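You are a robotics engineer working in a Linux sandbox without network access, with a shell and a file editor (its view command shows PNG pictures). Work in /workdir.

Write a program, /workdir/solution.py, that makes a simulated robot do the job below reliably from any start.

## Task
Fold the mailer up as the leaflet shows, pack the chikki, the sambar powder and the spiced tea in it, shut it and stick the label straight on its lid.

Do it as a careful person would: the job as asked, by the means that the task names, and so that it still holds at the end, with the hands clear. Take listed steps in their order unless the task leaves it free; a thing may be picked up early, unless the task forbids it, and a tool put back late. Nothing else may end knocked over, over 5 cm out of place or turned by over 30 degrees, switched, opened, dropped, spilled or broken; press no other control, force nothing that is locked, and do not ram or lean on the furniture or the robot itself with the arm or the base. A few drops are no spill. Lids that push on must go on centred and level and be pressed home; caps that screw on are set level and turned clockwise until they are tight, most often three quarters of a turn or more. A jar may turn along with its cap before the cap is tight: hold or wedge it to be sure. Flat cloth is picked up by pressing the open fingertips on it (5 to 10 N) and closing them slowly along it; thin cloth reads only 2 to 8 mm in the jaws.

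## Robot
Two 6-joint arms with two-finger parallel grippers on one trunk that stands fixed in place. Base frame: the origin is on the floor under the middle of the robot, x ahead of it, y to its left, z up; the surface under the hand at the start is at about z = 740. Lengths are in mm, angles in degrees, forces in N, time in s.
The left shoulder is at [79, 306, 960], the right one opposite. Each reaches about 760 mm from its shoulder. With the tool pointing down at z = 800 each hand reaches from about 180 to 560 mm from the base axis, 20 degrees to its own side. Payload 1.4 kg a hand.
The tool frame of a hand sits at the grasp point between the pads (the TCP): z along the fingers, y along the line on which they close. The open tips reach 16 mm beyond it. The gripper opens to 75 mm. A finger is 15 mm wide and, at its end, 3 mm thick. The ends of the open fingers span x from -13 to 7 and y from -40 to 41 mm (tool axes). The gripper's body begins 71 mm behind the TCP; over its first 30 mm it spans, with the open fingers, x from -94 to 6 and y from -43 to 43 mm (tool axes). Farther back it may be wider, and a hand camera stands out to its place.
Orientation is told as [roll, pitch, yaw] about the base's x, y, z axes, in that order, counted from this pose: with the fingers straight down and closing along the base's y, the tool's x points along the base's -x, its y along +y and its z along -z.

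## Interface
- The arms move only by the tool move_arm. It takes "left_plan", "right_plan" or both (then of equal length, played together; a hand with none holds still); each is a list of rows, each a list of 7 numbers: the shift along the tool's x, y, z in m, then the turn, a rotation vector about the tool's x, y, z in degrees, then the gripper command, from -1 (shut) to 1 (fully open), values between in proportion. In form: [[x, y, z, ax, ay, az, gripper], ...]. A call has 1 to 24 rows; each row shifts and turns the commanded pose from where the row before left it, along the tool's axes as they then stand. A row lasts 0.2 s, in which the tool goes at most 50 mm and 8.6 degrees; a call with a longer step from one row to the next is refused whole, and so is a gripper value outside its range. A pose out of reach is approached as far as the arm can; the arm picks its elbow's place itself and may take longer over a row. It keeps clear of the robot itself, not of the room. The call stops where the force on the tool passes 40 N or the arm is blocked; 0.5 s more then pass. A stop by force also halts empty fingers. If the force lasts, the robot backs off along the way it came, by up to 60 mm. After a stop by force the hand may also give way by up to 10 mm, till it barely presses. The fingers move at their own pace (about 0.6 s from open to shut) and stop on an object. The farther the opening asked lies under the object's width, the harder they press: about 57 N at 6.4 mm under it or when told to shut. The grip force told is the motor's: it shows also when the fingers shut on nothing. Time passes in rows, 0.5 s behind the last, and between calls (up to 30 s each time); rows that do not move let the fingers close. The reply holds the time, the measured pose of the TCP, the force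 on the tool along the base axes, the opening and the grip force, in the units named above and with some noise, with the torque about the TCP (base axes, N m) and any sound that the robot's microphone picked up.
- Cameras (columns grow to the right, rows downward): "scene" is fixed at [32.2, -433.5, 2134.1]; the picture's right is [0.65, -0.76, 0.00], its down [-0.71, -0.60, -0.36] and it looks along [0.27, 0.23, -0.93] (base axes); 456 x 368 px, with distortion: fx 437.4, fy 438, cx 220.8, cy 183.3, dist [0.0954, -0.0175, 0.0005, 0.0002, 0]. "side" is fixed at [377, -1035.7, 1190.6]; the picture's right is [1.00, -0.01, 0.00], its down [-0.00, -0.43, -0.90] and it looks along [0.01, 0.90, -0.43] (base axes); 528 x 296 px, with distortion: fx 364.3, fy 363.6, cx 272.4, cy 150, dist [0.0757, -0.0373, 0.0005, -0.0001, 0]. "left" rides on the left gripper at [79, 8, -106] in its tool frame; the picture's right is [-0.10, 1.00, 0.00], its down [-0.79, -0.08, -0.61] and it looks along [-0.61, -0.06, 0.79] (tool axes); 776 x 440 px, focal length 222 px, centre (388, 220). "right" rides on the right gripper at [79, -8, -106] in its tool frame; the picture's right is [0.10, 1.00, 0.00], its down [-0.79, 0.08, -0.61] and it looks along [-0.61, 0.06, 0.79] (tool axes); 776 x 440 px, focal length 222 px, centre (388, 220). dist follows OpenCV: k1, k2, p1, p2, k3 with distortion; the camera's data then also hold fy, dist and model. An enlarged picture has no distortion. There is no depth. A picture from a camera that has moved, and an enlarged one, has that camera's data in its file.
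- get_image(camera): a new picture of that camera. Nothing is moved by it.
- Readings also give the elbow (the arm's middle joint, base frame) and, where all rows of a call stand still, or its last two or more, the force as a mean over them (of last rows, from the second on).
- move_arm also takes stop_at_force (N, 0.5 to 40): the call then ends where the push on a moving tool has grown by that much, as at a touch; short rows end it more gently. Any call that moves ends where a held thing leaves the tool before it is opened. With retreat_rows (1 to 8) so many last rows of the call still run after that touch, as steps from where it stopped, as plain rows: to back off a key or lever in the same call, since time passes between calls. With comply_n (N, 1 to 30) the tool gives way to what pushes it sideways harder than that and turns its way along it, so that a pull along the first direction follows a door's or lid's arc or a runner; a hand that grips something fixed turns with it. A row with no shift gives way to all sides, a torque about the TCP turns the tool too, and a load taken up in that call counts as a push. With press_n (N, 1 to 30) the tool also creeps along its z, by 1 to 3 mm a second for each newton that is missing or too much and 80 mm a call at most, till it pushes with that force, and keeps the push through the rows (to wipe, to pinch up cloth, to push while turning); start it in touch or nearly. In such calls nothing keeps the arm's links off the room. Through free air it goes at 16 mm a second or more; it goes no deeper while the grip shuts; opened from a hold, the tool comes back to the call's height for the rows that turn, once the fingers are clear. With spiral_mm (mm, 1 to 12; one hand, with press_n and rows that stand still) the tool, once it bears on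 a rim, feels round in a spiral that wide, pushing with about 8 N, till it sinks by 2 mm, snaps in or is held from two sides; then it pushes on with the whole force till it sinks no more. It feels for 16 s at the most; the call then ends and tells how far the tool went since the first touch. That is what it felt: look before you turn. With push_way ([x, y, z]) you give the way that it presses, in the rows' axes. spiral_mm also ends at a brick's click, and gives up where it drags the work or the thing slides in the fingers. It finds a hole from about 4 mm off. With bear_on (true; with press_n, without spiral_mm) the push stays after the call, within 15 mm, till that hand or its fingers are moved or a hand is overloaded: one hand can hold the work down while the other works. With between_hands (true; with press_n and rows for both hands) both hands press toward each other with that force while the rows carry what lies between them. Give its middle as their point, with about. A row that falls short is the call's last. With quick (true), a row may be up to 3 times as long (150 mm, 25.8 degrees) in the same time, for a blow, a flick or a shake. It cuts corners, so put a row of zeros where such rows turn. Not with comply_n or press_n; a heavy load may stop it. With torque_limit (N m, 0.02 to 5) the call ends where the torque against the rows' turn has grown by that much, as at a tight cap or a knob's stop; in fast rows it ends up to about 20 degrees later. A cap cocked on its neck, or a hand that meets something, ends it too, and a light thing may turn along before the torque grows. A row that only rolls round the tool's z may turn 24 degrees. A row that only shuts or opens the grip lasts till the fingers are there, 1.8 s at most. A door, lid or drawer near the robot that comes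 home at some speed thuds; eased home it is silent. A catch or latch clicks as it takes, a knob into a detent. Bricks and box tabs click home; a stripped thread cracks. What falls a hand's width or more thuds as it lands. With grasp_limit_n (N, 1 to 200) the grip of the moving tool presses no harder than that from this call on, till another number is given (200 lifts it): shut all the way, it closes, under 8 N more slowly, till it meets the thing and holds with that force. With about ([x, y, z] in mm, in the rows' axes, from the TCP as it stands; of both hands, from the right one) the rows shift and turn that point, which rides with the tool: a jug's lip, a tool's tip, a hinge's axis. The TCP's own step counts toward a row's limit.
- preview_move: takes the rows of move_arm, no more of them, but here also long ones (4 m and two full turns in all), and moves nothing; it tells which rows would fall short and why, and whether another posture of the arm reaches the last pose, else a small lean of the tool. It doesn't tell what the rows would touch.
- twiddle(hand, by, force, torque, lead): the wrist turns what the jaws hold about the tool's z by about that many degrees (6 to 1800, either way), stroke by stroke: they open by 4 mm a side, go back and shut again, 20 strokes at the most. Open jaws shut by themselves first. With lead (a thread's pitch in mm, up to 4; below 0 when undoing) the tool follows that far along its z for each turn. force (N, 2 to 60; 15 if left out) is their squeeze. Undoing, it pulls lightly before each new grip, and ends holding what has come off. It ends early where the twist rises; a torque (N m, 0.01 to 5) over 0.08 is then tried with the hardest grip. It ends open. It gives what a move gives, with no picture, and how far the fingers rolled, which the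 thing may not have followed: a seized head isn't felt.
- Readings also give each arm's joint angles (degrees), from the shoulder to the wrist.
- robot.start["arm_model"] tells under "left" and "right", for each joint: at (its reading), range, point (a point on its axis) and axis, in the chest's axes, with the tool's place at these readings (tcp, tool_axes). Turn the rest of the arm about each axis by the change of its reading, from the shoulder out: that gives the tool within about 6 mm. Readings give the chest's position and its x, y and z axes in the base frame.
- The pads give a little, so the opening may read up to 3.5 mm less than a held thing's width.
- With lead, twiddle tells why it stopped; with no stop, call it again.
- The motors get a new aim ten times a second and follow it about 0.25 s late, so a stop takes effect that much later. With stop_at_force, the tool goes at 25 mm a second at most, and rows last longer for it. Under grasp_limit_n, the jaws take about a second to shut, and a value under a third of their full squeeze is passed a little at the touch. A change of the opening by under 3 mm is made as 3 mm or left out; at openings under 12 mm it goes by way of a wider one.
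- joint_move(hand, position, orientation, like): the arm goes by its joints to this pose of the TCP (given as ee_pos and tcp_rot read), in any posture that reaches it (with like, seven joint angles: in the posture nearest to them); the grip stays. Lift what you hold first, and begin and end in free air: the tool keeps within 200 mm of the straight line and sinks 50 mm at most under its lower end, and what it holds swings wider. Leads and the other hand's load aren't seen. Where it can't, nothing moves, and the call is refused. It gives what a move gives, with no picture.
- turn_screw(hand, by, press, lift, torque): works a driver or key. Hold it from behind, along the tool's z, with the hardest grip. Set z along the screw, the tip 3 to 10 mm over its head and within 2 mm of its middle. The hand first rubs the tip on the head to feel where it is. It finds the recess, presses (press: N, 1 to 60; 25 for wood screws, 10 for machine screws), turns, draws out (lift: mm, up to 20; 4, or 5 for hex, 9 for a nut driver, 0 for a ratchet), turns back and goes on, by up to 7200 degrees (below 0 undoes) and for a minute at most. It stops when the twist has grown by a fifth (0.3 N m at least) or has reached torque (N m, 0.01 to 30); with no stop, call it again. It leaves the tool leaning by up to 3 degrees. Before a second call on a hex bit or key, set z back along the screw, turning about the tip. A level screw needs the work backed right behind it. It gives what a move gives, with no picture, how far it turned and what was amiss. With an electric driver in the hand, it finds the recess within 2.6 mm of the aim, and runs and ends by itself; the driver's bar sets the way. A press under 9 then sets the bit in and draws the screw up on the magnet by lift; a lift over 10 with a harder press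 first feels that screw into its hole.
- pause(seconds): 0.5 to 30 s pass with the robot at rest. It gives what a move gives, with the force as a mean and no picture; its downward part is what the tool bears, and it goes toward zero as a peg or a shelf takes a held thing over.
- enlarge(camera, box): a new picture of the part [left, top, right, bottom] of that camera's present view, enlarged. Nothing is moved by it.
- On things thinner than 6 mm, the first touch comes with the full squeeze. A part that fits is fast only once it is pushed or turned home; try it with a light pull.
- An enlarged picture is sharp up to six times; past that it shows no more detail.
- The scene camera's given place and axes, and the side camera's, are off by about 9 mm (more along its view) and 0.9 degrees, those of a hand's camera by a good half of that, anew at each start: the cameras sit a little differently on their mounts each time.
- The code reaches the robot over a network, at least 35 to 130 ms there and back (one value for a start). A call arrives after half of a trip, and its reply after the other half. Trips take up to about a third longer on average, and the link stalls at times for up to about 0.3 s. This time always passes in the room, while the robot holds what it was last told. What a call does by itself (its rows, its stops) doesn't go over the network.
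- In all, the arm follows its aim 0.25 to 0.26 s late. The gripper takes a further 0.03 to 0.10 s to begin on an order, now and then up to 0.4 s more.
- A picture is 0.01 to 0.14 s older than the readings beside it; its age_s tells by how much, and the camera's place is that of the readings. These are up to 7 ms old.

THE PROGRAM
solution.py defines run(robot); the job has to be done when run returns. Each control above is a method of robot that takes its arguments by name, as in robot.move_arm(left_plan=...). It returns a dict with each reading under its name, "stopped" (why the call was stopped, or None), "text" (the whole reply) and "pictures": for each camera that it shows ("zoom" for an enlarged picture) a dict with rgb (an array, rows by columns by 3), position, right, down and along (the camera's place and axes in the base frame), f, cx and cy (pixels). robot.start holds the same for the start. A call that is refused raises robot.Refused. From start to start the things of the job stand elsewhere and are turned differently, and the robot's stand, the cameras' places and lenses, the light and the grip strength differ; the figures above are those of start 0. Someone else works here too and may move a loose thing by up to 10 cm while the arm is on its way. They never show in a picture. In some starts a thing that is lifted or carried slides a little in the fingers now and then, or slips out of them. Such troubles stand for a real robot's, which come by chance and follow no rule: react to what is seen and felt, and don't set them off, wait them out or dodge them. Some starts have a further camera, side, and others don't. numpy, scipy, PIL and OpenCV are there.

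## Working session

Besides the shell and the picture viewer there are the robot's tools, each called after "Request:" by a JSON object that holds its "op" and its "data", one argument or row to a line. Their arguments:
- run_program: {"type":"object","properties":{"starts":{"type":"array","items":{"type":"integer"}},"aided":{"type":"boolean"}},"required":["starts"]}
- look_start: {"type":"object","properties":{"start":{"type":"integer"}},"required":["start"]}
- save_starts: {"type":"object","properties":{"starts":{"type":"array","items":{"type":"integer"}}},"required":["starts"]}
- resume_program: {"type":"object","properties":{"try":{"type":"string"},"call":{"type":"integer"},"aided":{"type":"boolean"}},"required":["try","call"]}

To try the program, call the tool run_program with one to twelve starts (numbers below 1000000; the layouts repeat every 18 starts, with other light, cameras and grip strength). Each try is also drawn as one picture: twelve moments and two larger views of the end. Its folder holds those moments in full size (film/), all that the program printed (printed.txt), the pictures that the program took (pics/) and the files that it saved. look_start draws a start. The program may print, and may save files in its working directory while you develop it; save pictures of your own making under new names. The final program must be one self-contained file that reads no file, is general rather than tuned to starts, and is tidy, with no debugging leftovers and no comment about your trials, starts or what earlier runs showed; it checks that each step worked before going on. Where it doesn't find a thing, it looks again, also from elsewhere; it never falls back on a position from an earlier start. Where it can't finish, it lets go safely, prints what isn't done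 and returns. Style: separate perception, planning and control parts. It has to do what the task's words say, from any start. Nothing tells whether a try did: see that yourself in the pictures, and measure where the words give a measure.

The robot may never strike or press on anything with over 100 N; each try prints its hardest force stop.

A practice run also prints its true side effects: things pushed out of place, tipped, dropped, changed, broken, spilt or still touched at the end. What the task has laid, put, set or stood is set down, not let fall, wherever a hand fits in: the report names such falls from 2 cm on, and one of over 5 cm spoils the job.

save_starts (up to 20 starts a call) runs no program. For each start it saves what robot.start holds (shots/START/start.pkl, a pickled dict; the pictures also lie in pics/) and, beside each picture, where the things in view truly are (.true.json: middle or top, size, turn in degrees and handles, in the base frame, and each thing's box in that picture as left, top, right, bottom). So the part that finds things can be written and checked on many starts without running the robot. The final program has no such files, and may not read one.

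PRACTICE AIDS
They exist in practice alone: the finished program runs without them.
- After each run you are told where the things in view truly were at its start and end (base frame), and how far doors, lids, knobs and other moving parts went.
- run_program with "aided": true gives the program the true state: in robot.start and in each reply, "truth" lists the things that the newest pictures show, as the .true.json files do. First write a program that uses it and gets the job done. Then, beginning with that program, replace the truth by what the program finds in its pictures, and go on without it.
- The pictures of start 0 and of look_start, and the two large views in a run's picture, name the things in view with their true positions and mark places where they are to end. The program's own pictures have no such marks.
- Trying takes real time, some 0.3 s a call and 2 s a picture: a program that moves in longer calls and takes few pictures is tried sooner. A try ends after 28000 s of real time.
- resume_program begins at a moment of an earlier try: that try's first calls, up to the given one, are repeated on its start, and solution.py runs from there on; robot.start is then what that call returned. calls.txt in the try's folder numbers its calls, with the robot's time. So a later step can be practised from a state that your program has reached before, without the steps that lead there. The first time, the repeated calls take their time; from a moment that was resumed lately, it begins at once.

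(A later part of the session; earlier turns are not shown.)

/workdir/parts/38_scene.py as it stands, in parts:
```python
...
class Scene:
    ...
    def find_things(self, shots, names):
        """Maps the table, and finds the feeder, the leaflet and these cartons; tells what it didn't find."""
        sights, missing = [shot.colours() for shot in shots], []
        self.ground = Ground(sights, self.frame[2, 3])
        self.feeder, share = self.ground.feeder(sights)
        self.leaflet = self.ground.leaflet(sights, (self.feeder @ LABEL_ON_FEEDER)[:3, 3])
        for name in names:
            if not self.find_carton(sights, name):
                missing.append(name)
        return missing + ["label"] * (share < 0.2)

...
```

```bash
cd /workdir; for d in runs/082_start*; do echo $d; grep -E "^    find|look R" $d/log.txt | tail -4 | cut -c1-130; done; cat parts/42_aims.py parts/40_room.py parts/15_mailer.py
```

```text
runs/082_start0
    #8 look R True q0.84/450 d [-0.4 -1.5 -0.6] E(419 -61 -77) T(430 -55 -78 t0) 
    find True sambar powder (375 276 74) sambar T(387 283 751 y-107 t0)
    find True chikki (461 -543 17) chikki T(466 -539 749 y-163 t0)
    find True spiced tea (392 -356 51) spiced T(400 -350 751 y-130 t0)
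runs/082_start1
    #8 look R True q0.62/432 d [-1.3  2.4  0.8] E(419 -66 -69) T(424 -67 -70 t0) 
    find True sambar powder (583 220 -30) sambar T(593 218 751 y149 t0)
    find True chikki (377 -493 74) chikki T(374 -493 749 y-108 t0)
    find True spiced tea (489 -368 -46) spiced T(491 -373 751 y-46 t0)
runs/082_start12
    #8 look R True q0.78/347 d [-2.7  2.5 -0.5] E(464 82 27) T(461 86 27 t0) 
    find True sambar powder (558 441 29) sambar T(554 445 751 y28 t0)
    find True chikki (453 -238 -108) chikki T(450 -237 749 y-107 t0)
    find True spiced tea (368 -137 -0) spiced T(365 -136 751 y0 t0)
runs/082_start13
    #8 look R True q0.73/429 d [-0.6 -4.3 -1.6] E(480 113 -82) T(480 123 -80 t0) 
    find True sambar powder (539 377 -10) sambar T(532 389 751 y172 t0)
    find True chikki (458 -393 101) chikki T(467 -385 749 y-79 t0)
    find True spiced tea (408 -184 23) spiced T(414 -177 751 y25 t0)
runs/082_start14
    #8 look R True q0.80/238 d [-3.6 -2.7 -1.8] E(250 14 -87) T(255 18 -88 t0) 
    find True sambar powder (358 334 67) sambar T(368 337 751 y66 t0)
    find True chikki (308 -396 8) chikki T(308 -394 749 y10 t0)
    find True spiced tea (563 -394 166) spiced T(561 -397 751 y-14 t0)
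runs/082_start15
    #8 look R True q0.70/470 d [ 4.  -1.2 -0.6] E(454 125 -116) T(444 128 -117 t0) 
    find True sambar powder (590 435 -77) sambar T(583 437 751 y-77 t0)
    find True chikki (396 -315 -16) chikki T(377 -312 749 y164 t0)
    find True spiced tea (465 -222 -99) spiced T(447 -220 751 y79 t0)
runs/082_start16
    #8 look R True q0.78/265 d [-1.4  5.8 -0.3] E(320 86 -51) T(331 86 -53 t0) 
    find True sambar powder (316 401 63) sambar T(335 400 751 y62 t0)
    find True chikki (586 -445 73) chikki T(584 -456 749 y71 t0)
    find True spiced tea (352 -315 35) spiced T(352 -316 751 y-145 t0)
runs/082_start2
    #8 look R True q0.72/214 d [1.2 8.8 1.5] E(261 43 -49) T(270 41 -51 t0) 
    find True sambar powder (438 425 77) sambar T(458 418 751 y-103 t0)
    find True chikki (425 -285 -37) chikki T(422 -293 749 y-40 t0)
    find True spiced tea (251 -193 -26) spiced T(253 -197 751 y-26 t0)
runs/082_start3
    #8 look R True q0.77/379 d [-2.5  0.9 -0.3] E(394 -10 -41) T(389 -1 -39 t0) 
    find True sambar powder (343 323 76) sambar T(328 332 751 y81 t0)
    find True chikki (414 -442 -19) chikki T(419 -432 749 y-17 t0)
    find True spiced tea (370 -280 -99) spiced T(372 -272 751 y-99 t0)
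runs/082_start4
    #8 look R True q0.88/413 d [-1.6 -0.7 -1.5] E(418 99 -89) T(424 96 -89 t0) 
    find True sambar powder (540 402 -83) sambar T(544 401 751 y-81 t0)
    find True chikki (400 -351 48) chikki T(410 -355 749 y-132 t0)
    find True spiced tea (342 -224 43) spiced T(351 -229 751 y-136 t0)
runs/082_start6
    #8 look R True q0.84/349 d [-1.2 -0.5  1.3] E(398 142 -125) T(399 138 -125 t0) 
    find True sambar powder (281 352 97) sambar T(282 369 751 y-91 t0)
    find True chikki (264 -290 -86) chikki T(264 -294 749 y94 t0)
    find True spiced tea (568 -147 -112) spiced T(569 -153 751 y-112 t0)
runs/082_start9
    #8 look R True q0.79/326 d [-0.2 -3.9 -2.4] E(362 121 -100) T(360 124 -100 t0) 
    find True sambar powder (591 443 3) sambar T(586 450 751 y4 t0)
    find True chikki (526 -254 92) chikki T(529 -251 749 y-88 t0)
    find True spiced tea (405 -239 10) spiced T(407 -238 751 y9 t0)


# ============================================================================
# Planning: aims for a hand, and manoeuvres made of them
# ============================================================================

class Aim:
    """Where a point of the hand is to be, how the tool is turned, how far it is open and how it pushes there."""

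    def __init__(self, place, rotation, gap=0.0, on=(0, 0, 16), push=(0, 0, 0)):
        self.on, self.gap, self.push = np.array(on, float), float(gap), np.array(push, float)
        self.place, self.rotation = np.array(place, float), rotation

    @property
    def tcp(self):
        return pose(self.place - self.rotation @ self.on, self.rotation)

    def but(self, **changes):
        return Aim(**{**vars(self), **changes})

    def moved(self, shift):
        return self.but(place=self.place + shift)

    def on_point(self, on):
        """The same pose of the tool, told by another of its points."""
        return self.but(on=on, place=apply(self.tcp, on))

    def backed(self, distance):
        return self.moved(-self.rotation[:, 2] * distance)

    def pressing(self, force):
        return self.but(push=-EZ * force)

    def into(self, frame):
        """This aim, given in a frame, in the frame's parent."""
        turn = frame[:3, :3]
        return self.but(place=apply(frame, self.place), rotation=turn @ self.rotation, push=turn @ self.push)

    def toward(self, goal, part):
        start = apply(self.tcp, goal.on)
        return Aim(start + (goal.place - start) * part,
                   self.rotation @ rot(turn_of(self.rotation.T @ goal.rotation) * part),
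                   self.gap + (goal.gap - self.gap) * part, goal.on, self.push + (goal.push - self.push) * part)


def stance(camera, lean=0, pitch=0):
    """The tool's rotation with its camera toward a heading, its body leaning to +x and its fingers pitched to +y."""
    return rot(EX * pitch) @ rot(EY * lean) @ rot(EZ * (camera - 180)) @ FINGERS_DOWN


def make_stances(tilts):
    """Rotations of the tool, spread evenly over these tilts from straight down."""
    return [rot(vec(cosd(way), sind(way), 0) * tilt) @ rot(EZ * roll) @ FINGERS_DOWN for tilt in tilts
            for way in np.linspace(0, 360, 1 + int(27 * sind(tilt)), endpoint=False) for roll in range(0, 360, 20)]


STANCES = make_stances((0, 12, 24, 36, 48))


def touch(place, rotation, way=-EZ, gap=0.0):
    """The aim that puts the fingertips' foremost point along a way at a place."""
    local, balls = way @ rotation, hand_balls(gap)[:8]
    weights = np.exp(balls @ local / 1.5)
    middle = weights @ balls / weights.sum()
    return Aim(place, rotation, gap, middle + local * ((balls @ local).max() + 1.8 - middle @ local))


def pinch(name, spot, way, flip, angles, gap=0.0, out=0.0):
    """Fingers on both faces of a panel, at a spot of the flat blank and pointing along a heading there."""
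    pointing = vec(cosd(way), sind(way), 0)
    aim = Aim(vec(*spot, CARD / 2) - pointing * out, tool_axes(pointing, EZ * flip), gap)
    return aim.into(placed(name, angles))


def moment(angle, length):
    """The moment, in N mm, with which a crease of this length resists being bent to an angle."""
    return np.sign(angle) * 2.2 * length * np.radians(min(abs(angle), 0.343 * abs(angle) + 7))


def spring_back(angle):
    """The angle at which a crease comes to rest after being held at this one."""
    return 0.635 * (angle - 10.6)


def between(angles, target, parts):
    """Shapes on the way from some crease angles to a target."""
    return [{name: angles[name] + (angle - angles[name]) * part for name, angle in target.items()} for part in parts]


class Manoeuvre:
    """What one hand does, in the mailer's frame. It has variants, of which the one with most room is chosen."""

    touched, working = (), 30  # what the fingers may meet, and with how many mm of their ends
    leeway, changes = 60, [{}]  # of a hold: how far the hand draws back from it, and the shapes that it lasts through

    def __init__(self, hand, angles):
        """angles: the mailer's crease angles, which looks may keep up to date."""
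        self.hand, self.side, self.angles = hand, -hand.sign, angles
        self.variant = self.table = None

    def variants(self):
        raise NotImplementedError

    def stages(self):
        """Telling moments of the present variant: each an aim, and the crease angles that have changed by then."""
        raise NotImplementedError

    def cost(self):
        """How much of its room the present variant is worth less than the best liked."""
        return 0.0

    def tabulate(self):
        variants, costs, groups = list(self.variants()), [], {}
        for index, self.variant in enumerate(variants):
            costs.append(self.cost())
            for aim, changes in self.stages():
                groups.setdefault((4 * round(aim.gap / 4), *changes.items()), []).append((index, aim.tcp))
        groups = [(gap, {**self.angles, **dict(changes)}, *map(np.array, zip(*rows)))
                  for (gap, *changes), rows in groups.items()]
        return variants, np.array(costs), groups

    def choose(self, frame, blocks, other_arm=None):
        """Takes the best variant and tells its ease: 1 is ample, under 0.25 may brush, under 0 is out of reach."""
        self.table = variants, costs, groups = self.table or self.tabulate()
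        eases, postures = np.full(len(variants), 1.3), []
        for _, _, indices, tcps in groups:
            q, margin = self.hand.errors.reading_for(frame @ tcps)
            np.minimum.at(eases, indices, (margin - 3) / 11)
            postures.append(q)
        for (gap, angles, indices, _), q in zip(groups, postures):
            hopeful = eases[indices] > min(0, eases.max() - 0.01)
            if hopeful.any():
                room = Room(frame, angles, blocks, other_arm, self.touched)
                found = room.eases(arm_balls(self.hand.errors, q[hopeful], gap), self.working)
                np.minimum.at(eases, indices[hopeful], np.min(list(found.values()), 0))
        best = (eases - costs * step(eases, 0, 0.5)).argmax()
        self.variant = variants[best]
        return eases[best]

    def sweep(self, frame):
        """The balls of the arm at each stage."""
        return np.array([self.hand.balls_at(aim.into(frame)) for aim, _ in self.stages()])

    def shapes(self):
        """The first, the middle and the last of the shapes that the mailer goes through."""
        changes = [changes for _, changes in self.stages()]
        return [changes[0], changes[len(changes) // 2], changes[-1]]


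def best_of(manoeuvres, frame, blocks):
    """Of manoeuvres with the same end, the ease of the one with most room, and that one."""
    return max(((each.choose(frame, blocks) - each.cost() / 2, each) for each in manoeuvres), key=first)

# ============================================================================
# Planning: free room and routes through it
# ============================================================================

def outline_maps():
    """For each panel, how far each point of the flat blank's plane lies outside it."""
    coarse = BLANK.map[2::4, 2::4]
    return np.array([cv2.distanceTransform(np.pad(np.uint8(coarse != index), 60, constant_values=1), cv2.DIST_L2, 5)
                     for index in range(len(NAMES))])


OUTLINE_MAPS = outline_maps()


class Block:
    """An upright box that stands on the table."""

    def __init__(self, frame, size):
        """frame: at the middle of its foot."""
        self.frame, self.size = frame, np.array(size, float)

    def distance(self, points):
        local = apply(inverse(self.frame), points) - EZ * self.size[2] / 2
        beyond = np.abs(local) - self.size / 2
        return np.linalg.norm(np.maximum(beyond, 0), axis=-1) + np.minimum(beyond.max(-1), 0)


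ROBOT_BODY = [Block(pose((0, 0, 0)), (290, 800, 870)), Block(pose((0, 0, 0)), (90, 90, 2000))]


class Room:
    """What an arm must keep clear of."""

    def __init__(self, frame, angles, blocks=(), other_arm=None, touched=()):
        self.table, self.blocks, self.other_arm = frame[2, 3], list(blocks), other_arm
        self.frames, self.touched = frame @ all_placed(angles), touched

    def distances(self, points):
        """For each obstacle, how far the points lie from it."""
        found = {"table": points[..., 2] - self.table}
        for name, frame, outside in zip(NAMES, self.frames, OUTLINE_MAPS):
            flat = apply(inverse(frame), points)
            cell = (flat[..., :2] - BLANK.CORNER + 60).clip(0, vec(*outside.shape[::-1]) - 1).astype(int)
            found[name] = np.hypot(outside[cell[..., 1], cell[..., 0]], flat[..., 2] - CARD / 2) - CARD / 2
        found["robot"] = np.minimum(*(block.distance(points) for block in ROBOT_BODY)) - 10
        found["robot"][..., -4:] = 1000
        for index, block in enumerate(self.blocks):
            found["thing", index] = block.distance(points)
        if self.other_arm is not None:
            found["other arm"] = arm_distance(points, self.other_arm) - 5
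        return found

    def gap(self, balls):
        return min((distance - RADII).min() for name, distance in self.distances(balls).items()
                   if name not in self.touched)

    def eases(self, balls, working):
        """For each obstacle, the room left as a share of what is wanted, which grows away from the fingertips.

        So many mm of the fingers' ends may meet what is to be touched.
        """
        back = np.r_[16 - HAND_BALLS[:, 2], np.full(len(RADII) - len(HAND_BALLS), 200)]
        wanted = 6 + np.minimum(0.2 * back, 16)
        return {name: ((distance - RADII + 3) / wanted)[..., back > (working if name in self.touched else 0)].min(-1)
                for name, distance in self.distances(balls).items()}


def joint_way(postures, step):
    """The way through some postures, without the first, cut into steps."""
    way = []
    for a, b in zip(postures, postures[1:]):
        count = 1 + int((np.abs(b - a) * (1.5, 1.5, 1.5, 1, 1, 0.7)).max() / step)
        way += [a + (b - a) * (i + 1) / count for i in range(count)]
    return way


def route(room, errors, start, goal, gap, load=None, wanted=22):
    """Postures that lead from one to another with room to spare, or with the most that was found; and that room."""
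    def tightest(postures, floor):
        least = wanted
        way = joint_way(postures, 3.5)
        for index in np.argsort((np.arange(len(way)) * 0.618) % 1):
            balls = arm_balls(errors, way[index], gap)
            allowed = min(max(np.linalg.norm(balls - end, axis=1).mean(), 0) * 0.25 + spare
                          for end, spare in zip(ends, spares))
            least = min(least, room_at(way[index], balls) + max(wanted - allowed, 0))
            if least <= floor:
                break
        return least

    def room_at(q, balls):
        if load is None:
            return room.gap(balls)
        return min(room.gap(balls), *(far.min() - 5 for far in room.distances(apply(errors.true_tcp(q), load)).values()))

    def raised(q, back, up):
        tcp = errors.true_tcp(q)
        posture, margin = errors.reading_for(shifted(tcp, EZ * up - tcp[:3, 2] * back))
        return posture if margin > 0 else q

    ends = [arm_balls(errors, q, gap) for q in (start, goal)]
    spares = [room_at(q, end) - 1 for q, end in zip((start, goal), ends)]
    chance, limits = np.random.default_rng(0), errors.linkage.LIMITS
    ways = [[]] + [[raised(start, a, b), raised(goal, a, b)] for a, b in
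                   ((40, 0), (0, 40), (50, 50), (100, 0), (0, 110), (80, 110), (0, 200))]
    for _ in range(150):
        early, late = (raised(q, chance.uniform(0, 110), chance.uniform(0, 120)) for q in (start, goal))
        middle = (early + late) / 2 + chance.normal(size=6) * (20, 15, 15, 25, 25, 25)
        ways.append([early, middle.clip(limits[:, 0] + 5, limits[:, 1] - 5), late])
    best, most = [], -np.inf
    for way in ways:
        least = tightest([start] + way + [goal], most)
        if least > most:
            best, most = way, least
        if most >= wanted - 3:
            break
    return best + [goal], most
# ============================================================================
# The mailer: x along its length, y toward the lid, z up from the table
# ============================================================================

CARD = 3.0
SIDES = (1, -1)


class Panel:
    """A panel of the flat blank: its parent, a point of its crease, the way out from there, and its outline."""

    def __init__(self, parent, crease, out, outline):
        self.parent, self.crease, self.out = parent, vec(*crease, CARD / 2), vec(*out, 0)
        self.axis, self.outline = cross(self.out, EZ), np.array(outline, float)

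    def bend(self, angle):
        return turned(self.crease, self.axis * angle)


def mirrored(half, axis):
    """An outline from one half of it."""
    flip = vec(-1, 1) if axis == 0 else vec(1, -1)
    return list(half) + [point * flip for point in np.array(half, float)[::-1]]


def make_panels():
    notch = [(11 * cosd(a), -121.3 + 11 * sind(a)) for a in (0, 36, 72)]
    corner = [(60.3 + 22 * cosd(a), 271.8 + 22 * sind(a)) for a in (0, 30, 60, 90)]
    ear = np.array([(94.8, 62), (146, 62), (150, 66), (150, 103.5), (125, 117.7), (94.8, 120)])
    wing = np.array([(87, 124), (103.5, 129.7), (114, 137), (125, 149.5), (135, 163), (140.8, 173.5), (140.8, 211.5),
                     (87, 230.5)])
    panels = {
        "base": Panel(None, (0, 59), (0, -1), mirrored([(98.2, -59), (98.2, 59)], 0)),
        "front": Panel("base", (0, -59), (0, -1), mirrored([(94.8, -59), (94.8, -121.3)] + notch, 0)),
        "back": Panel("base", (0, 59), (0, 1), mirrored([(94.8, 59), (94.8, 121.7)], 0)),
        "lid": Panel("back", (0, 121.7), (0, 1), mirrored([(87, 121.7), (87, 236.6)], 0)),
        "flap": Panel("lid", (0, 236.6), (0, 1), mirrored([(82.3, 236.6)] + corner, 0)),
    }
    for s in SIDES:
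        def strip(parent, half):
            return Panel(parent, (s * half[0][0], 0), (s, 0), mirrored([(s * x, y) for x, y in half], 1))

        panels["front ear", s] = Panel("front", (s * 94.8, -91), (s, 0), ear * (s, -1))
        panels["back ear", s] = Panel("back", (s * 94.8, 91), (s, 0), ear * (s, 1))
        panels["wing", s] = Panel("lid", (s * 87, 177), (s, 0), wing * (s, 1))
        panels["outer", s] = strip("base", [(98.2, 60.3), (161.2, 60.3)])
        panels["top", s] = strip(("outer", s), [(161.2, 56.4), (168.1, 56.4)])
        panels["inner", s] = strip(("top", s), [(168.1, 56.2), (229.5, 52.5), (229.5, 42), (232, 42), (232, 20),
                                                (229.5, 20)])
    return panels


PANELS = make_panels()
NAMES = list(PANELS)
SLOTS = [np.array([(89.3, 19), (94.5, 19), (94.5, 43), (89.3, 43)]) * (s, t) for s in SIDES for t in SIDES]


def placed(name, angles):
    """The pose that takes a panel from the flat blank to where these crease angles put it.

    The base has an angle, too: the weight of the lid can tip it up about its back crease.
    """
    panel = PANELS[name]
    bend = panel.bend(angles.get(name, 0.0))
    return bend if panel.parent is None else placed(panel.parent, angles) @ bend


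def all_placed(angles):
    frames = {None: np.eye(4)}
    for name, panel in PANELS.items():
        frames[name] = frames[panel.parent] @ panel.bend(angles.get(name, 0.0))
    return np.array([frames[name] for name in NAMES])


def hangs_on(name, other):
    return name is not None and (name == other or hangs_on(PANELS[name].parent, other))
```

```bash
cd /workdir; cat parts/44_manoeuvres.py
```

```text
# ============================================================================
# Planning: the manoeuvres that hold the mailer
# ============================================================================

WALL_X, WALL_TOP = 94.8, 66.0


def strip(side):
    return [("outer", side), ("top", side), ("inner", side)]


def ears(side):
    return [("front ear", side), ("back ear", side)]


def walls(side):
    return ["front"] + strip(side) + ears(side)


class Press(Manoeuvre):
    """Fingertips bear on one of some spots."""

    working, leeway = 12, 40

    def __init__(self, hand, angles, spots, touched, stances=STANCES, gap=0):
        super().__init__(hand, angles)
        self.spots, self.touched, self.stances, self.gap = np.array(spots, float), touched, stances, gap

    def variants(self):
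        return itertools.product(self.spots, self.stances)

    def cost(self):
        return 0.5 * (1 + self.variant[1][2, 2])

    def aim(self):
        return touch(*self.variant, gap=self.gap)

    def stages(self):
        aim = Aim(self.variant[0] + EZ * 4, self.variant[1], self.gap, (0, 0, 14))
        return [(aim, changes) for changes in self.changes]


class Straddle(Manoeuvre):
    """Pinches the standing front wall down to its foot, where it holds the base against the lid's pull."""

    touched, working, leeway = ("table", "base", "front"), 75, 90

    def variants(self):
        return (22, 15, 30)

    def cost(self):
        return abs(self.variant - 22) / 30

    def aim(self, y, up, gap, force=0):
        rotation = stance(90 - 90 * self.side, self.side * self.variant)
        place = vec(-15 * self.side, y, CARD) + rotation[:, 2] * up / rotation[2, 2]
        return Aim(place, rotation, gap, (7, 0, 16), -EZ * force)

    def stages(self):
        return [(self.aim(-45, 40, 75), {}), (self.aim(-59, 0, 3), {})]


class EarGrip(Manoeuvre):
    """Pinches a folded ear, by which its wall can be set upright."""

    working = 100

    def __init__(self, hand, angles, name):
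        super().__init__(hand, angles)
        self.name, self.wall, self.touched = name, PANELS[name].parent, [name]

    def variants(self):
        return itertools.product(range(-30, 50, 5), SIDES)

    def cost(self):
        return abs(self.variant[0]) / 200

    def aim(self, gap, out=0, changes=()):
        """The fingers point down along the ear, slanting toward its crease."""
        (slant, flip), (side, end) = self.variant, np.sign(PANELS[self.name].crease[:2])
        way = heading((-side * sind(slant), -end * cosd(slant)))
        return pinch(self.name, (side * 133, end * 94), way, flip, {**self.angles, **dict(changes)}, gap, out)

    def stages(self):
        upright = {self.wall: 90}
        return [(self.aim(22, 30), {}), (self.aim(22), {}), (self.aim(3, 0, upright), upright)]


class WallGrip(Manoeuvre):
    """Pinches a finished side wall from above, to hold the box or to drag it."""

    working = 40

    def __init__(self, hand, angles):
        super().__init__(hand, angles)
        self.touched = walls(self.side)

    def variants(self):
        return itertools.product((15, 5, 25, -5), (-12, -25))

    def cost(self):
        return abs(self.variant[0] - 15) / 100 + abs(self.variant[1] + 12) / 200

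    def aim(self, gap, out=0):
        pitch, y = self.variant
        rotation = stance(-90, 0, pitch)
        return Aim(vec(self.side * WALL_X, y, 40) - rotation[:, 2] * out, rotation, gap)

    def stages(self):
        return [(self.aim(32, 32), {}), (self.aim(32), {})]


# ============================================================================
# Planning: the manoeuvres that fold the walls
# ============================================================================

class Lever(Manoeuvre):
    """Starts a flat panel: one fingertip pins its crease, the other squeezes its edge, and the hand tips over."""

    touched = ["table"] + NAMES
    # where along the crease, the panel's width there, how far to tip, the pull toward the crease, seconds held
    PLANS = {"inner": (0, 61.4, 40, 6, 2), "front": (-50, 62.3, 38, 7, 2), "back": (-112, 61, 45, 7, 4)}

    def __init__(self, hand, angles, name):
        super().__init__(hand, angles)
        self.name, self.panel = name, PANELS[name]
        self.along, width, self.top, self.pull, self.hold = self.PLANS.get(name) or self.PLANS[name[0]]
        self.inset, self.span = 2 if name == "back" else 3, width - 3

    def variants(self):
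        return SIDES

    def aim(self, tilt, width, gap, force=0, up=0, pinning=1.0, pull=0):
        """width: between the fingertips; pinning: the share of the force that is shifted to the one on the crease."""
        panel, flip = self.panel, self.variant
        rotation = rot(panel.axis * (tilt - 3)) @ tool_axes(-EZ, -panel.out * flip)
        pin = panel.crease + panel.axis * self.along + panel.out * self.inset + EZ * (CARD / 2 + up)
        return Aim(pin, rotation, gap, (0, flip * width / 2, 16), -EZ * force - panel.out * pull).on_point(
            (0, flip * width / 2 * pinning, 16))

    def stages(self):
        return [(self.aim(tilt, self.span, self.span), {self.name: tilt}) for tilt in (0, self.top)]


class PushOver(Manoeuvre):
    """Folds the started front wall: a finger's pad drives its edge, then the fingertip its face."""

    touched, working = ("table", "front"), 70
    WIDTH, TOP = 62.3, 146

    def variants(self):
        return itertools.product((30, 20, 40), (10, 15))

    def cost(self):
        return abs(self.variant[0] - 30) / 50 + (self.variant[1] - 10) / 25

    def aim(self, angle, over, drive=0, load=1.0, out=0, up=0):
        """over: how far the fingertip reaches past the edge; drive: the push along the panel."""
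        panel, rotation = PANELS["front"], stance(0, *self.variant)
        bent, pointing = panel.bend(angle), rotation[:, 2]
        outward, normal, slant = bent[:3, :3] @ panel.out, bent[:3, 2], unit(pointing * (0, 1, 1))
        edge = apply(bent, panel.crease + EX * 15 + panel.out * self.WIDTH - EZ * CARD / 2)
        if slant @ normal < 0:
            tip, lever = edge + pointing * over / (pointing @ slant), self.WIDTH
        else:
            tip, lever = edge - outward * over, self.WIDTH - over
        gap = np.interp(angle, (45, 100), (75, 25))
        push = normal * load * moment(max(angle, 11), 190) / lever - outward * drive
        aim = Aim(tip + panel.out * out + EZ * up, rotation, gap, (5, -np.sign(rotation[1, 1]) * gap / 2, 16), push)
        return aim.into(placed("base", self.angles))

    def stages(self):
        return [(self.aim(angle, over), {"front": angle}) for angle, over in ((14, 15), (70, 16), (self.TOP, 18))]


class LiftBack(Manoeuvre):
    """Folds the back wall by the lid, which is pinched at its wing."""

    working, FOLD = 100, 35
    # for each of three grips the back, lid and wing angles that it leads through
    LIFTS = [[(45, -10, 35), (76, -20, 35)], [(82, -21, 35), (108, -30, 35)],
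             [(100, -32, 30), (122, -44, 30), (138, -51, 30), (148, -55, 30)]]
    END = (88, -29, 0)

    def __init__(self, hand, angles):
        super().__init__(hand, angles)
        self.wing = "wing", self.side
        self.touched = [self.wing, "lid"]
        self.lifts = [lift for lift in self.LIFTS if spring_back(lift[-1][0]) > angles["back"] + 5] or self.LIFTS[-1:]

    def variants(self):
        """The fingers' slant on the wing in each lift; the wrist needs more of it as the wall comes up."""
        return itertools.product(*[(0, -10, 10), (10, 20), (32, 24, 38)][-len(self.lifts):])

    def cost(self):
        return (abs(self.variant[0]) + abs(self.variant[-1] - 32)) / 100

    def shape(self, back, lid, wing):
        return {"back": back, "lid": lid, self.wing: wing}

    def aim(self, shape, slant, gap=0, load=1.0, out=0):
        side, angles = self.side, self.shape(*shape)
        aim = pinch(self.wing, (side * 105, 170), 90 + side * (90 + slant), side, angles, gap, out)
        _, along, normal = placed("back", angles)[:3, :3].T
        across = (moment(shape[0], 190) - moment(shape[1], 174)) / 62.7 + 0.4
        return aim.but(push=load * (across * normal - 4 * along))

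    def ready(self, out=0):
        """The open fingers round the wing as it lies."""
        lid, slant = placed("lid", self.angles)[:3, :3], self.variant[0]
        aim = self.aim((self.angles["back"], self.angles["lid"], self.FOLD), slant, 32, 0)
        return aim.moved(lid @ vec(self.side * cosd(slant) * out, sind(slant) * out,
                                   (self.angles[self.wing] - self.FOLD) / 5.5))

    def stages(self):
        moments = [(lift[end], slant) for slant, lift in zip(self.variant, self.lifts) for end in (0, -1)]
        return [(self.ready(48), {})] + [(self.aim(shape, slant, 3), self.shape(*shape))
                                         for shape, slant in moments + [(self.END, self.variant[-1])]]


class EarFold(EarGrip):
    """Folds an ear in, pinched by its faces."""

    TOP = 146

    def variants(self):
        return itertools.product(range(-10, 61, 5), SIDES)

    def cost(self):
        return 0.0

    def ready(self, gap, out=0):
        """The fingers round the ear as it stands, already turned a little."""
        ahead = {self.name: self.angles[self.name] + 12}
        return self.aim(gap, out, ahead).moved(self.aim(0).place - self.aim(0, 0, ahead).place)

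    def shape(self, angle):
        return {self.name: angle, self.wall: min(self.angles[self.wall], 84)}

    def stages(self):
        shapes = [self.shape(angle) for angle in np.linspace(self.angles[self.name] + 12, self.TOP, 7)[1:]]
        return [(self.ready(20, out), {}) for out in (35, 0)] + [(self.aim(3, 0, each), each) for each in shapes]


def strip_shape(side, outer, rest, lead=0):
    """The angles of a side strip whose two further creases are bent by so much in all."""
    return dict(zip(strip(side), (outer, (rest - lead) / 2, (rest + lead) / 2)))


class Scoop(Manoeuvre):
    """Raises an outer side wall: a finger slides under the started strip, and the jaws take it up by its end."""

    WAY, END = [(12, 28), (30, 24), (60, 20), (90, 18)], (52, 16)  # the outer crease, and the two others together

    def __init__(self, hand, angles):
        super().__init__(hand, angles)
        self.touched = strip(self.side) + ["table"]

    def variants(self):
        return range(-20, 25, 5)

    def under(self, x, z):
        rotation = stance(-90, 0, self.variant)
        rotation = rot(EY * self.side * 52) @ rotation
        return Aim((self.side * x, 0, z), rotation, 30, (0, np.sign(rotation[0, 1] * self.side) * 18, 16))

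    def shape(self, outer, rest):
        return strip_shape(self.side, outer, rest, 14)

    def aim(self, shape, gap=0, out=0):
        rotation = rot(EY * self.side * (90 - sum(shape.values()))) @ stance(-90, 0, self.variant)
        return Aim(apply(placed(("inner", self.side), shape), (self.side * (217 + out), 0, CARD / 2)), rotation, gap)

    def stages(self):
        shapes = [self.shape(*each) for each in self.WAY]
        return [(self.under(x, 4), {}) for x in (245, 220)] + [(self.aim(each, 3), each) for each in shapes]


class Roll(Manoeuvre):
    """Rolls an inner wall over the ears and down into the box, between one finger within and one without."""

    working = 80
    # the inner wall's angle to the base, the hand's lean, the outer wall's angle
    WAY = [(110, 35, 70), (135, 32, 80), (160, 27, 87), (180, 22, 87), (200, 14, 87), (220, 6, 88), (240, 0, 89),
           (255, 0, 90), (270, 0, 90)]

    def __init__(self, hand, angles):
        super().__init__(hand, angles)
        self.touched = strip(self.side) + ears(self.side)

    def variants(self):
        return range(-10, 25, 5)

    def aim(self, angle, lean, outer, off=0, load=1.0):
        side, shape = self.side, strip_shape(self.side, outer, angle - outer)
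        inner, rotation = placed(("inner", side), shape), rot(EY * side * lean) @ stance(-90, 0, self.variant)
        tip, finger, gap = apply(inner, (side * 214, -8, -off)), -np.sign(rotation[0, 1] * side), 60
        if angle > 170:
            top, across = apply(placed(("outer", side), shape), (side * 161.2, -8, 0)), -finger * rotation[:, 1]
            gap = max((top - tip) @ across, (side * 99.7 - tip[0]) / across[0]) + np.interp(angle, (170, 200), (10, 0))
            gap = np.clip(gap, 0, 70)
        push = inner[:3, 2] * moment((angle - outer) / 2, 112) / 46 * (np.interp(angle, (180, 220), (1, 0)), 1, 1)
        push -= (side * np.interp(angle, (135, 180, 220), (0, 1.5, 0)), 0, np.interp(angle, (180, 240), (0, 3)))
        return Aim(tip, rotation, gap, (0, finger * (gap / 2 + np.interp(angle, (150, 210), (3.5, 0))), 16), push * load)

    def now(self):
        return sum(self.angles[name] for name in strip(self.side))

    def ready(self, off):
        lean = np.interp(self.now(), *np.array([(90, 38, 0)] + self.WAY).T[:2])
        return self.aim(self.now(), lean, self.angles["outer", self.side], off, 0)

    def way(self):
        return [each for each in self.WAY if each[0] > min(self.now(), 230)]

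    def stages(self):
        return [(self.ready(0), {})] + [(self.aim(angle, lean, outer), strip_shape(self.side, outer, angle - outer))
                                        for angle, lean, outer in self.way()]


# ============================================================================
# Planning: the manoeuvres that close the lid
# ============================================================================

class LidFold(Manoeuvre):
    """Folds a wing or the flap, pinched by its faces; the lid is swayed to where the arm has room."""

    working = 100

    def __init__(self, hand, angles, name):
        super().__init__(hand, angles)
        self.name, self.touched, side = name, [name], self.side
        if name == "flap":
            self.spots, self.ways = [(side * x, 272) for x in (0, 30, 55)], [-90 - side * a for a in range(0, 51, 10)]
            self.top, self.lids, self.leave = 118, (-40, -30, -20, -5), 14
        else:
            self.spots, self.ways = [(side * 122, 197), (side * 120, 180)], [-90 - side * a for a in range(0, 81, 10)]
            self.top, self.lids, self.leave = 110, (-25, -15, -5, 5), 17

    def variants(self):
        return itertools.product(self.spots, self.ways, SIDES, self.lids, self.lids)

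    def cost(self):
        early, late = self.variant[3:]
        return (abs(early - self.angles["lid"]) + abs(late - early)) / 200

    def aim(self, lid, angle, gap=0, out=0):
        return pinch(self.name, *self.variant[:3], {**self.angles, "lid": lid, self.name: angle}, gap, out)

    def way(self):
        """The lid's angle and the panel's, from now till the panel is bent farthest."""
        lid, angle = self.angles["lid"], self.angles[self.name]
        return [(np.interp(part, (0, 0.35, 1), (lid, *self.variant[3:])), angle + (self.top - angle) * part)
                for part in np.linspace(0, 1, 7)]

    def end(self):
        return self.leave - 14, max(spring_back(self.top), self.angles[self.name])

    def stages(self):
        way = self.way()
        moments = [(*way[0], 34, 42)] + [(*each, 3, 0) for each in way[::2]] + [(*self.end(), 34, 38)]
        return [(self.aim(*each), {"lid": each[0], self.name: each[1]}) for each in moments]


class LidRaise(LidFold):
    """Only stands the lid up, by a wing that stays as it is."""

    def __init__(self, hand, angles):
        super().__init__(hand, angles, ("wing", -hand.sign))
        self.ways = [-90 - self.side * slant for slant in range(30, 111, 10)]
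        self.top, self.lids = angles[self.name], (0,)


class WingRoll(Manoeuvre):
    """Bends a wing on toward the lid's inside, between one fingertip on it and one on the lid's back."""

    working, TOP = 60, 159

    def __init__(self, hand, angles):
        super().__init__(hand, angles)
        self.wing = "wing", self.side
        self.touched = [self.wing, "lid"]

    def variants(self):
        return itertools.product(range(10, 50, 5), (-20, -10, 0, 10, 20), SIDES)

    def way(self):
        return [angle for angle in (20, 45, 70, 90, 110, 125, 140) if angle > self.angles[self.wing] + 5] + [self.TOP]

    def shape(self, angle, lid):
        """lid: its angle at rest, from which the push on the wing sways it a little."""
        return {"lid": lid + np.interp(angle, (0, 45, 90, 125), (0, 5, 2, 0)), self.wing: angle}

    def aim(self, shape, off=0, load=1.0, gap=None):
        (slant, lean, flip), side, angle = self.variant, self.side, shape[self.wing]
        lid, wing = (placed(name, {**self.angles, **shape}) for name in ("lid", self.wing))
        pointing = (-side * cosd(slant) * cosd(lean), -sind(slant), -cosd(slant) * sind(lean))
        rotation, normal = lid[:3, :3] @ tool_axes(pointing, EZ * flip * side), lid[:3, 2]
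        tip, closing = apply(wing, (side * 128, 193.7, -off)), rotation[:, 1] @ normal
        if gap is None:
            gap = min(75, (tip - lid[:3, 3]) @ normal / abs(closing) + np.interp(angle, (90, 120, 138), (75, 14, 0)))
        push = wing[:3, 2] * 170 * np.radians(np.clip(angle, 0, 0.365 * angle + 6.7)) / 41 * load
        push -= normal * (push @ normal) * np.interp(angle, (115, 138), (0, 1))
        across = gap / 2 + np.interp(angle, (0, 40, 70, 120), (6, 3.5, 3, 0))
        return Aim(tip, rotation, gap, (np.interp(angle, (20, 60), (0, 4)), np.sign(closing) * across, 16), push)

    def ready(self, out=0):
        return self.aim({self.wing: self.angles[self.wing]}, 12, 0).moved(EX * self.side * out)

    def stages(self):
        shapes = [self.shape(angle, self.angles["lid"]) for angle in self.way()]
        return [(self.ready(), {})] + [(self.aim(each), each) for each in shapes]


class Shut(Manoeuvre):
    """Brings the lid down with one fingertip on its back, while the other keeps the flap aimed into the box."""

    touched, working = ("flap", "lid", "front"), 70
    # the lid's angle, the flap's, where the fingertip is on the flap, the hand's pitch
    WAY = [(14, 104, 43, 5), (28, 104, 43, 8), (42, 106, 43, 10), (52, 113, 43, 12), (58, 113, 42, 12),
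           (64, 113, 39, 12), (71, 109, 32, 12)]

    def variants(self):
        return itertools.product((0, -15 * self.side), (0, 10 * self.side, 20 * self.side), (0, 180))

    def clip(self, lid, flap, reach, pitch, slack=0, off=0, load=1.0):
        """slack: how far the finger at the lid's back stays off it."""
        (x, lean, camera), shape, rest = self.variant, {"back": 90, "lid": lid, "flap": flap}, self.angles["flap"]
        lid_frame, flap_frame, rotation = placed("lid", shape), placed("flap", shape), stance(camera, lean, pitch)
        normal, hinge = lid_frame[:3, 2], vec(x, 59, 64.2)
        finger = np.sign(rotation[:, 1] @ normal)
        tip, across = apply(flap_frame, (x, 236.6 + reach, -off)), finger * rotation[:, 1]
        gap = min(75, (tip - lid_frame[:3, 3]) @ normal / (across @ normal) + slack)
        on_flap = flap_frame[:3, 2] * 290 * np.clip((flap - rest) / (0.6 * rest + 11), 0, 1) / reach
        missing = np.interp(lid, (0, 12), (0, 300)) - cross(tip - hinge, on_flap)[0]
        on_lid = max(missing / cross(tip - across * gap - hinge, normal)[0], 0) * np.interp(slack, (0, 14), (1, 0))
        on = (0, finger * (gap / 2 + np.interp(flap, (70, 130), (2.5, 0))), 16)
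        return Aim(tip, rotation, gap, on, load * (on_flap + normal * on_lid) * (1, 0.15, 0.8))

    def ready(self, off):
        return self.clip(self.angles["lid"], self.angles["flap"], 43, 5, 50, off, 0)

    def way(self):
        """Aims, each with the lid's and the flap's angle, till the flap is within the front wall."""
        lid = self.angles["lid"]
        moments = [(lid + 3, max(85, self.angles["flap"]), 43, 2, 40), (max(lid, 6), 100, 43, 3, 8)]
        moments += [each for each in self.WAY if each[0] > min(lid, 45)]
        return [(self.clip(*each), {"lid": each[0], "flap": each[1]}) for each in moments]

    def press(self, lid, along, load, off=0):
        """One fingertip on the lid's back, so far from its hinge."""
        (x, lean, camera), frame = self.variant, placed("lid", {"back": 90, "lid": lid})
        rotation = stance(camera, lean, np.interp(lid, (70, 90), (15, 0)))
        return Aim(apply(frame, (x, 121.7 + along, -off)), rotation, 75, (0, np.sign(rotation[1, 1]) * 39, 16),
                   frame[:3, 2] * load * 355 / along)

    def stages(self):
        return [(self.ready(14), {})] + self.way() + [(self.press(90, 95, 0), {"lid": 90, "flap": 92})]


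# ============================================================================
# Planning: the manoeuvres with the cartons and the label
# ============================================================================

BERTHS = {"sambar powder": (-54, 10), "chikki": (57, -10), "spiced tea": (3, 0)}  # x in the box, the hand's lean
LABEL_ON_LID = pose((10, 0, WALL_TOP))


def berths(name, size, packed):
    """The poses at which a carton is let go in the box, on top of any that is in its way there.

    Beside a wall it is tipped, to give the hand room.
    """
    x, lean = BERTHS[name]
    foot = np.mgrid[-2:3, -2:3, :1].reshape(3, -1).T * size[[1, 0, 2]] / 4.5 + (x, 0, 10)
    level = CARD + 1 + max((block.size[2] for block in packed if block.distance(foot).min() < 0), default=0)
    tipped = turned(vec(x + np.sign(lean) * size[1] / 2, 0, level), EY * lean)
    return [tipped @ pose((x, 2, level), rot(EZ * yaw)) for yaw in (90, -90)]


class Carry(Manoeuvre):
    """Takes a carton by its long sides from where it lies to one of some poses."""

    touched, working = ["table", "base"] + walls(1) + walls(-1), 75

    def __init__(self, hand, angles, size, source, targets):
        super().__init__(hand, angles)
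        self.size, self.source, self.targets = size, source, targets

    def variants(self):
        return itertools.product(range(-40, 41, 10), (0, -10, 10), (0, 180), (25, 13), self.targets)

    def cost(self):
        pitch, lean, _, slack, _ = self.variant
        return abs(pitch) / 200 + abs(lean) / 25 + (25 - slack) / 40

    def grip(self, gap, up=0):
        """In the carton's frame; the fingers' lowest corner stays clear of the table."""
        pitch, lean, turn = self.variant[:3]
        rotation = rot(EX * lean) @ rot(EY * pitch) @ rot(EZ * turn) @ FINGERS_DOWN
        return Aim((0, 0, max(7 + abs(lean) / 3, self.size[2] - 20) + abs(pitch) / 20 + up), rotation, gap)

    def load(self):
        return apply(inverse(self.grip(0).tcp), np.mgrid[-3:4, -3:4:3, :1].reshape(3, -1).T * self.size / 6)

    def take(self, source, up=0):
        return self.grip(min(self.size[1] + self.variant[3], 75), up).into(source)

    def put(self, gap, up=0):
        return self.grip(gap).into(self.variant[4]).moved(EZ * up)

    def stages(self):
        return [(self.take(self.source, up), {}) for up in (0, 50)] + [
            (self.put(self.size[1] + 5, up), {}) for up in (0, 80)]


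class Stick(Manoeuvre):
    """Takes the label by its free end, and lays it on the lid from its far end on."""

    touched, working = (("thing", 0), "lid", "front", "flap"), 28

    def __init__(self, hand, angles, source):
        """The feeder is the first of the blocks."""
        super().__init__(hand, angles)
        self.source = source

    def variants(self):
        return itertools.product(range(-60, 76, 15), (15, 25, 35, 45), SIDES)

    def cost(self):
        return abs(self.variant[0]) / 300 + abs(self.variant[1] - 25) / 100

    def grip(self, gap, out=0, up=0):
        """In the label's frame."""
        slant, pitch, flip = self.variant
        spot = vec(np.interp(slant, (-45, 45), (-16, 16)), -33, up)
        return Aim(spot, rot(EX * -pitch) @ tool_axes((-sind(slant), cosd(slant), 0), EZ * flip), gap).backed(out)

    def load(self):
        """The label droops from the fingers."""
        points = [(x, y, -0.6 * (y + 33)) for x in (-30, 0, 30) for y in (-20, 10, 35)]
        return apply(inverse(self.grip(0).tcp), points)

    def lay(self, up, gap=0, out=0):
        """With the fingers so high, the label's far end meets the lid where it is to lie."""
        short = 78 - np.sqrt(78 ** 2 - up ** 2) + 0.02 * up
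        return self.grip(gap, out, up).moved(EY * short).into(LABEL_ON_LID)

    def stages(self):
        return [(self.grip(26, out).into(self.source), {}) for out in (30, 0)] + [(self.lay(up, 2), {}) for up in (58, 12)]
```

```bash
cd /workdir; sed -i 's/return missing + \["label"\] \* (share < 0.2)/return missing if share > 0.2 else missing + ["label"]/' parts/38_scene.py; grep -n '\] \* ' parts/*.py | grep -v 'for\b' | cut -c1-170 | head -30; ls runs/082_start0/pics; cat runs/082_start0/pics/*004*.json | head -c 600; cat dev/dry.py | head -70
```

```text
parts/10_geometry.py:28:    return vec(a[1] * b[2] - a[2] * b[1], a[2] * b[0] - a[0] * b[2], a[0] * b[1] - a[1] * b[0])
parts/20_kinematics.py:23:        wrist = point[4] - axis[4] * ((point[4] - point[3]) @ axis[4])
parts/20_kinematics.py:59:        yaw = np.degrees(np.arcsin(np.clip(z[..., 1] * cosd(swing) - z[..., 0] * sind(swing), -1, 1)))
parts/20_kinematics.py:69:    SPREAD = np.r_[1, 1, 1, 2.5, 2.5, 3, [4] * 3, [0.7] * 3, [1.5] * 4, [6] * 3, [0.6] * 3, [0.25] * 3, [0.6] * 3]
parts/20_kinematics.py:83:        torque = (lever[..., 0] * axes[..., 1] - lever[..., 1] * axes[..., 0]) / 1000
parts/20_kinematics.py:85:        return self.values[:6] + np.r_[0, self.values[12:16], 0] * torque + local
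parts/30_camera.py:87:        line = pixels[:, None] + normals[:, None] * offsets[:, None]
parts/30_camera.py:88:        beside = (normals[:, ::-1] * (1.4, -1.4))[:, None]
parts/32_sketch.py:35:                point, out = a + (b - a) * part, unit(b - a)[::-1] * (1, -1)
parts/32_sketch.py:66:        points = np.einsum("nij,nj->ni", turn, BLANK.points) + frames[panel, :3, 3] + turn[..., 2] * CARD / 2
parts/32_sketch.py:70:        facing = turn[..., 2] * np.sign(dot(eye - points, turn[..., 2]))[:, None]
parts/32_sketch.py:92:        self.slopes = np.c_[outward, np.radians(moment), np.radians(bends)] * gain[:, None]
parts/36_things.py:71:        rims = self.view.at(faces[..., None, :] + sides[..., None, :] * self.PARTS, self.sums).mean(-1)
parts/36_things.py:117:        self.bare = cv2.distanceTransform(np.pad(bare, 1), cv2.DIST_L2, 5)[1:-1, 1:-1] * self.CELL
parts/38_scene.py:37:        return [Block(self.feeder @ pose((0, -15, 0)), FEEDER + (4, 34, 4))] + [self.leaflet] * bool(self.leaflet)
parts/38_scene.py:111:            belief.loosen(5, 1.5, [1] + [6] * (len(NAMES) - 1))
parts/38_scene.py:152:        self.belief.loosen(0.3, 0.1, [0.2] + [1.2] * (len(NAMES) - 1))
parts/42_aims.py:29:        return self.moved(-self.rotation[:, 2] * distance)
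parts/44_manoeuvres.py:58:        place = vec(-15 * self.side, y, CARD) + rotation[:, 2] * up / rotation[2, 2]
parts/44_manoeuvres.py:109:        return Aim(vec(self.side * WALL_X, y, 40) - rotation[:, 2] * out, rotation, gap)
parts/44_manoeuvres.py:267:        return Aim((self.side * x, 0, z), rotation, 30, (0, np.sign(rotation[0, 1] * self.side) * 18, 16))
parts/44_manoeuvres.py:299:        tip, finger, gap = apply(inner, (side * 214, -8, -off)), -np.sign(rotation[0, 1] * side), 60
parts/44_manoeuvres.py:304:        push = inner[:3, 2] * moment((angle - outer) / 2, 112) / 46 * (np.interp(angle, (180, 220), (1, 0)), 1, 1)
parts/44_manoeuvres.py:404:        push = wing[:3, 2] * 170 * np.radians(np.clip(angle, 0, 0.365 * angle + 6.7)) / 41 * load
parts/44_manoeuvres.py:436:        on_flap = flap_frame[:3, 2] * 290 * np.clip((flap - rest) / (0.6 * rest + 11), 0, 1) / reach
parts/44_manoeuvres.py:457:                   frame[:3, 2] * load * 355 / along)
parts/46_layout.py:127:        sliding = change[:3] @ rot(change[3:] * part) + np.cross(np.radians(change[3:]), BLANK.inside)
parts/50_control.py:101:                rows = (way + [way[-1]] * length)[start:min(length, start + 24)]
parts/55_crew.py:83:        self.go(hand, *[aim] * rows, **options)
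parts/55_crew.py:192:        self.go(hand, straddle.aim(-57, 0, 30, 3), *[straddle.aim(-59, 0, 0, 3)] * 3, straddle.aim(-59, 0, 0, force),
000_left.json
000_left.png
000_right.json
000_right.png
000_scene.json
000_scene.png
000_side.json
000_side.png
003_left.json
003_left.png
004_right.json
004_right.png
008_left.json
008_left.png
009_right.json
009_right.png
{"position": [231.4, -159.0, 1108.9], "right": [-0.0982, 0.9952, 0.0038], "down": [0.7888, 0.0755, 0.61], "along": [0.6068, 0.0629, -0.7924], "f": 221.6, "cx": 388.0, "cy": 220.0, "age_s": 0.025}import sys,os,glob
S=int(sys.argv[1]); os.makedirs('/workdir/viz/dry%d'%S,exist_ok=True); os.chdir('/workdir/viz/dry%d'%S)
for f in sorted(glob.glob('/workdir/parts/*.py')): exec(compile(open(f).read(),f,'exec'))
import pickle
START=pickle.load(open('/workdir/shots/10/start.pkl','rb')); w=pickle.load(open('/workdir/dev/W.pkl','rb'))[S]
class Fake:
    class Refused(Exception): pass
    def __init__(s):
        s.start=START; s.T={h:read_pose(START[h+'_ee_pos'],START[h+'_tcp_rot']) for h in('left','right')}; s.g={'left':75,'right':75}; s.t=0
    def reply(s):
        r={'stopped':None,'text':'','clock':s.t}
        for h,T in s.T.items():
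            g=s.g[h]; c=CREW[0]; hand=c.left if h=='left' else c.right
            r.update({h+'_ee_pos':T[:3,3],h+'_tcp_rot':told_angles(T),h+'_wrist_force':[0,0,0],h+'_finger_gap':max(g,2.1) if hand.load is None or not c.carry else c.carry.size[1]})
        return r
    def move_arm(s,left_plan=None,right_plan=None,**k):
        for h,p in (('left',left_plan),('right',right_plan)):
            for row in p or []:
                assert np.linalg.norm(row[:3])<=0.05 and np.linalg.norm(row[3:6])<=8.6 and len(p)<=24
                s.T[h]=s.T[h]@nudge(np.r_[np.array(row[:3])*1000,row[3:6]]); s.g[h]=(row[6]+1)*37.5
        s.t+=0.2*len(left_plan or right_plan)+0.6; return s.reply()
    def pause(s,seconds): s.t+=seconds; return s.reply()
    def joint_move(s,**k): return s.reply()
class FS:
    def colours(s): return None
_req=require
def require(c,t):
    if t and ('shut on nothing' in t or 'slipped' in t): return
    _req(c,t)
Scene.snap=lambda s,h:FS()
def look(s,h,g=()): s.shot=FS(); s.belief.covariance*=0; return True
Scene.look=look; Scene.learn_fingertips=lambda *a:None; Scene.sharpen_carton=lambda s,n:True; Scene.find_label=lambda s,F,*a:(F,1)
def seek(s,*a): s.belief.values[2]=740; s.place_mailer(w['M'],1,1); return True
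Scene.seek_mailer=seek
def things(s,*a):
    G=Ground.__new__(Ground); vars(G).update(w['G']); s.ground,s.feeder,s.leaflet=G,w['F'],Block(**w['leaf']); s.cartons.update({n:Block(**c) for n,c in w['C'].items()}); return []
Scene.find_things=things
def fc(s,sg,n,near=None,tumbled=False):
    F=s.frame@PUT[0]; s.cartons[n]=Block(pose((*F[:2,3],740),rot(EZ*heading(F[:,0]))),CARTONS[n]); return True
Scene.find_carton=fc; PUT=[None]
_sd=set_down
def set_down(c,in_box): PUT[0]=c.carry.variant[4]; _sd(c,in_box)
def expect_lid(s,back,slope,o): s.expect({'back':back,'lid':slope-back,**o},1)
Scene.expect_lid=expect_lid
exec(compile(open('/workdir/dev/log.py').read(),'log.py','exec'))
Scene.fit=lambda *a:True
run(Fake())
```

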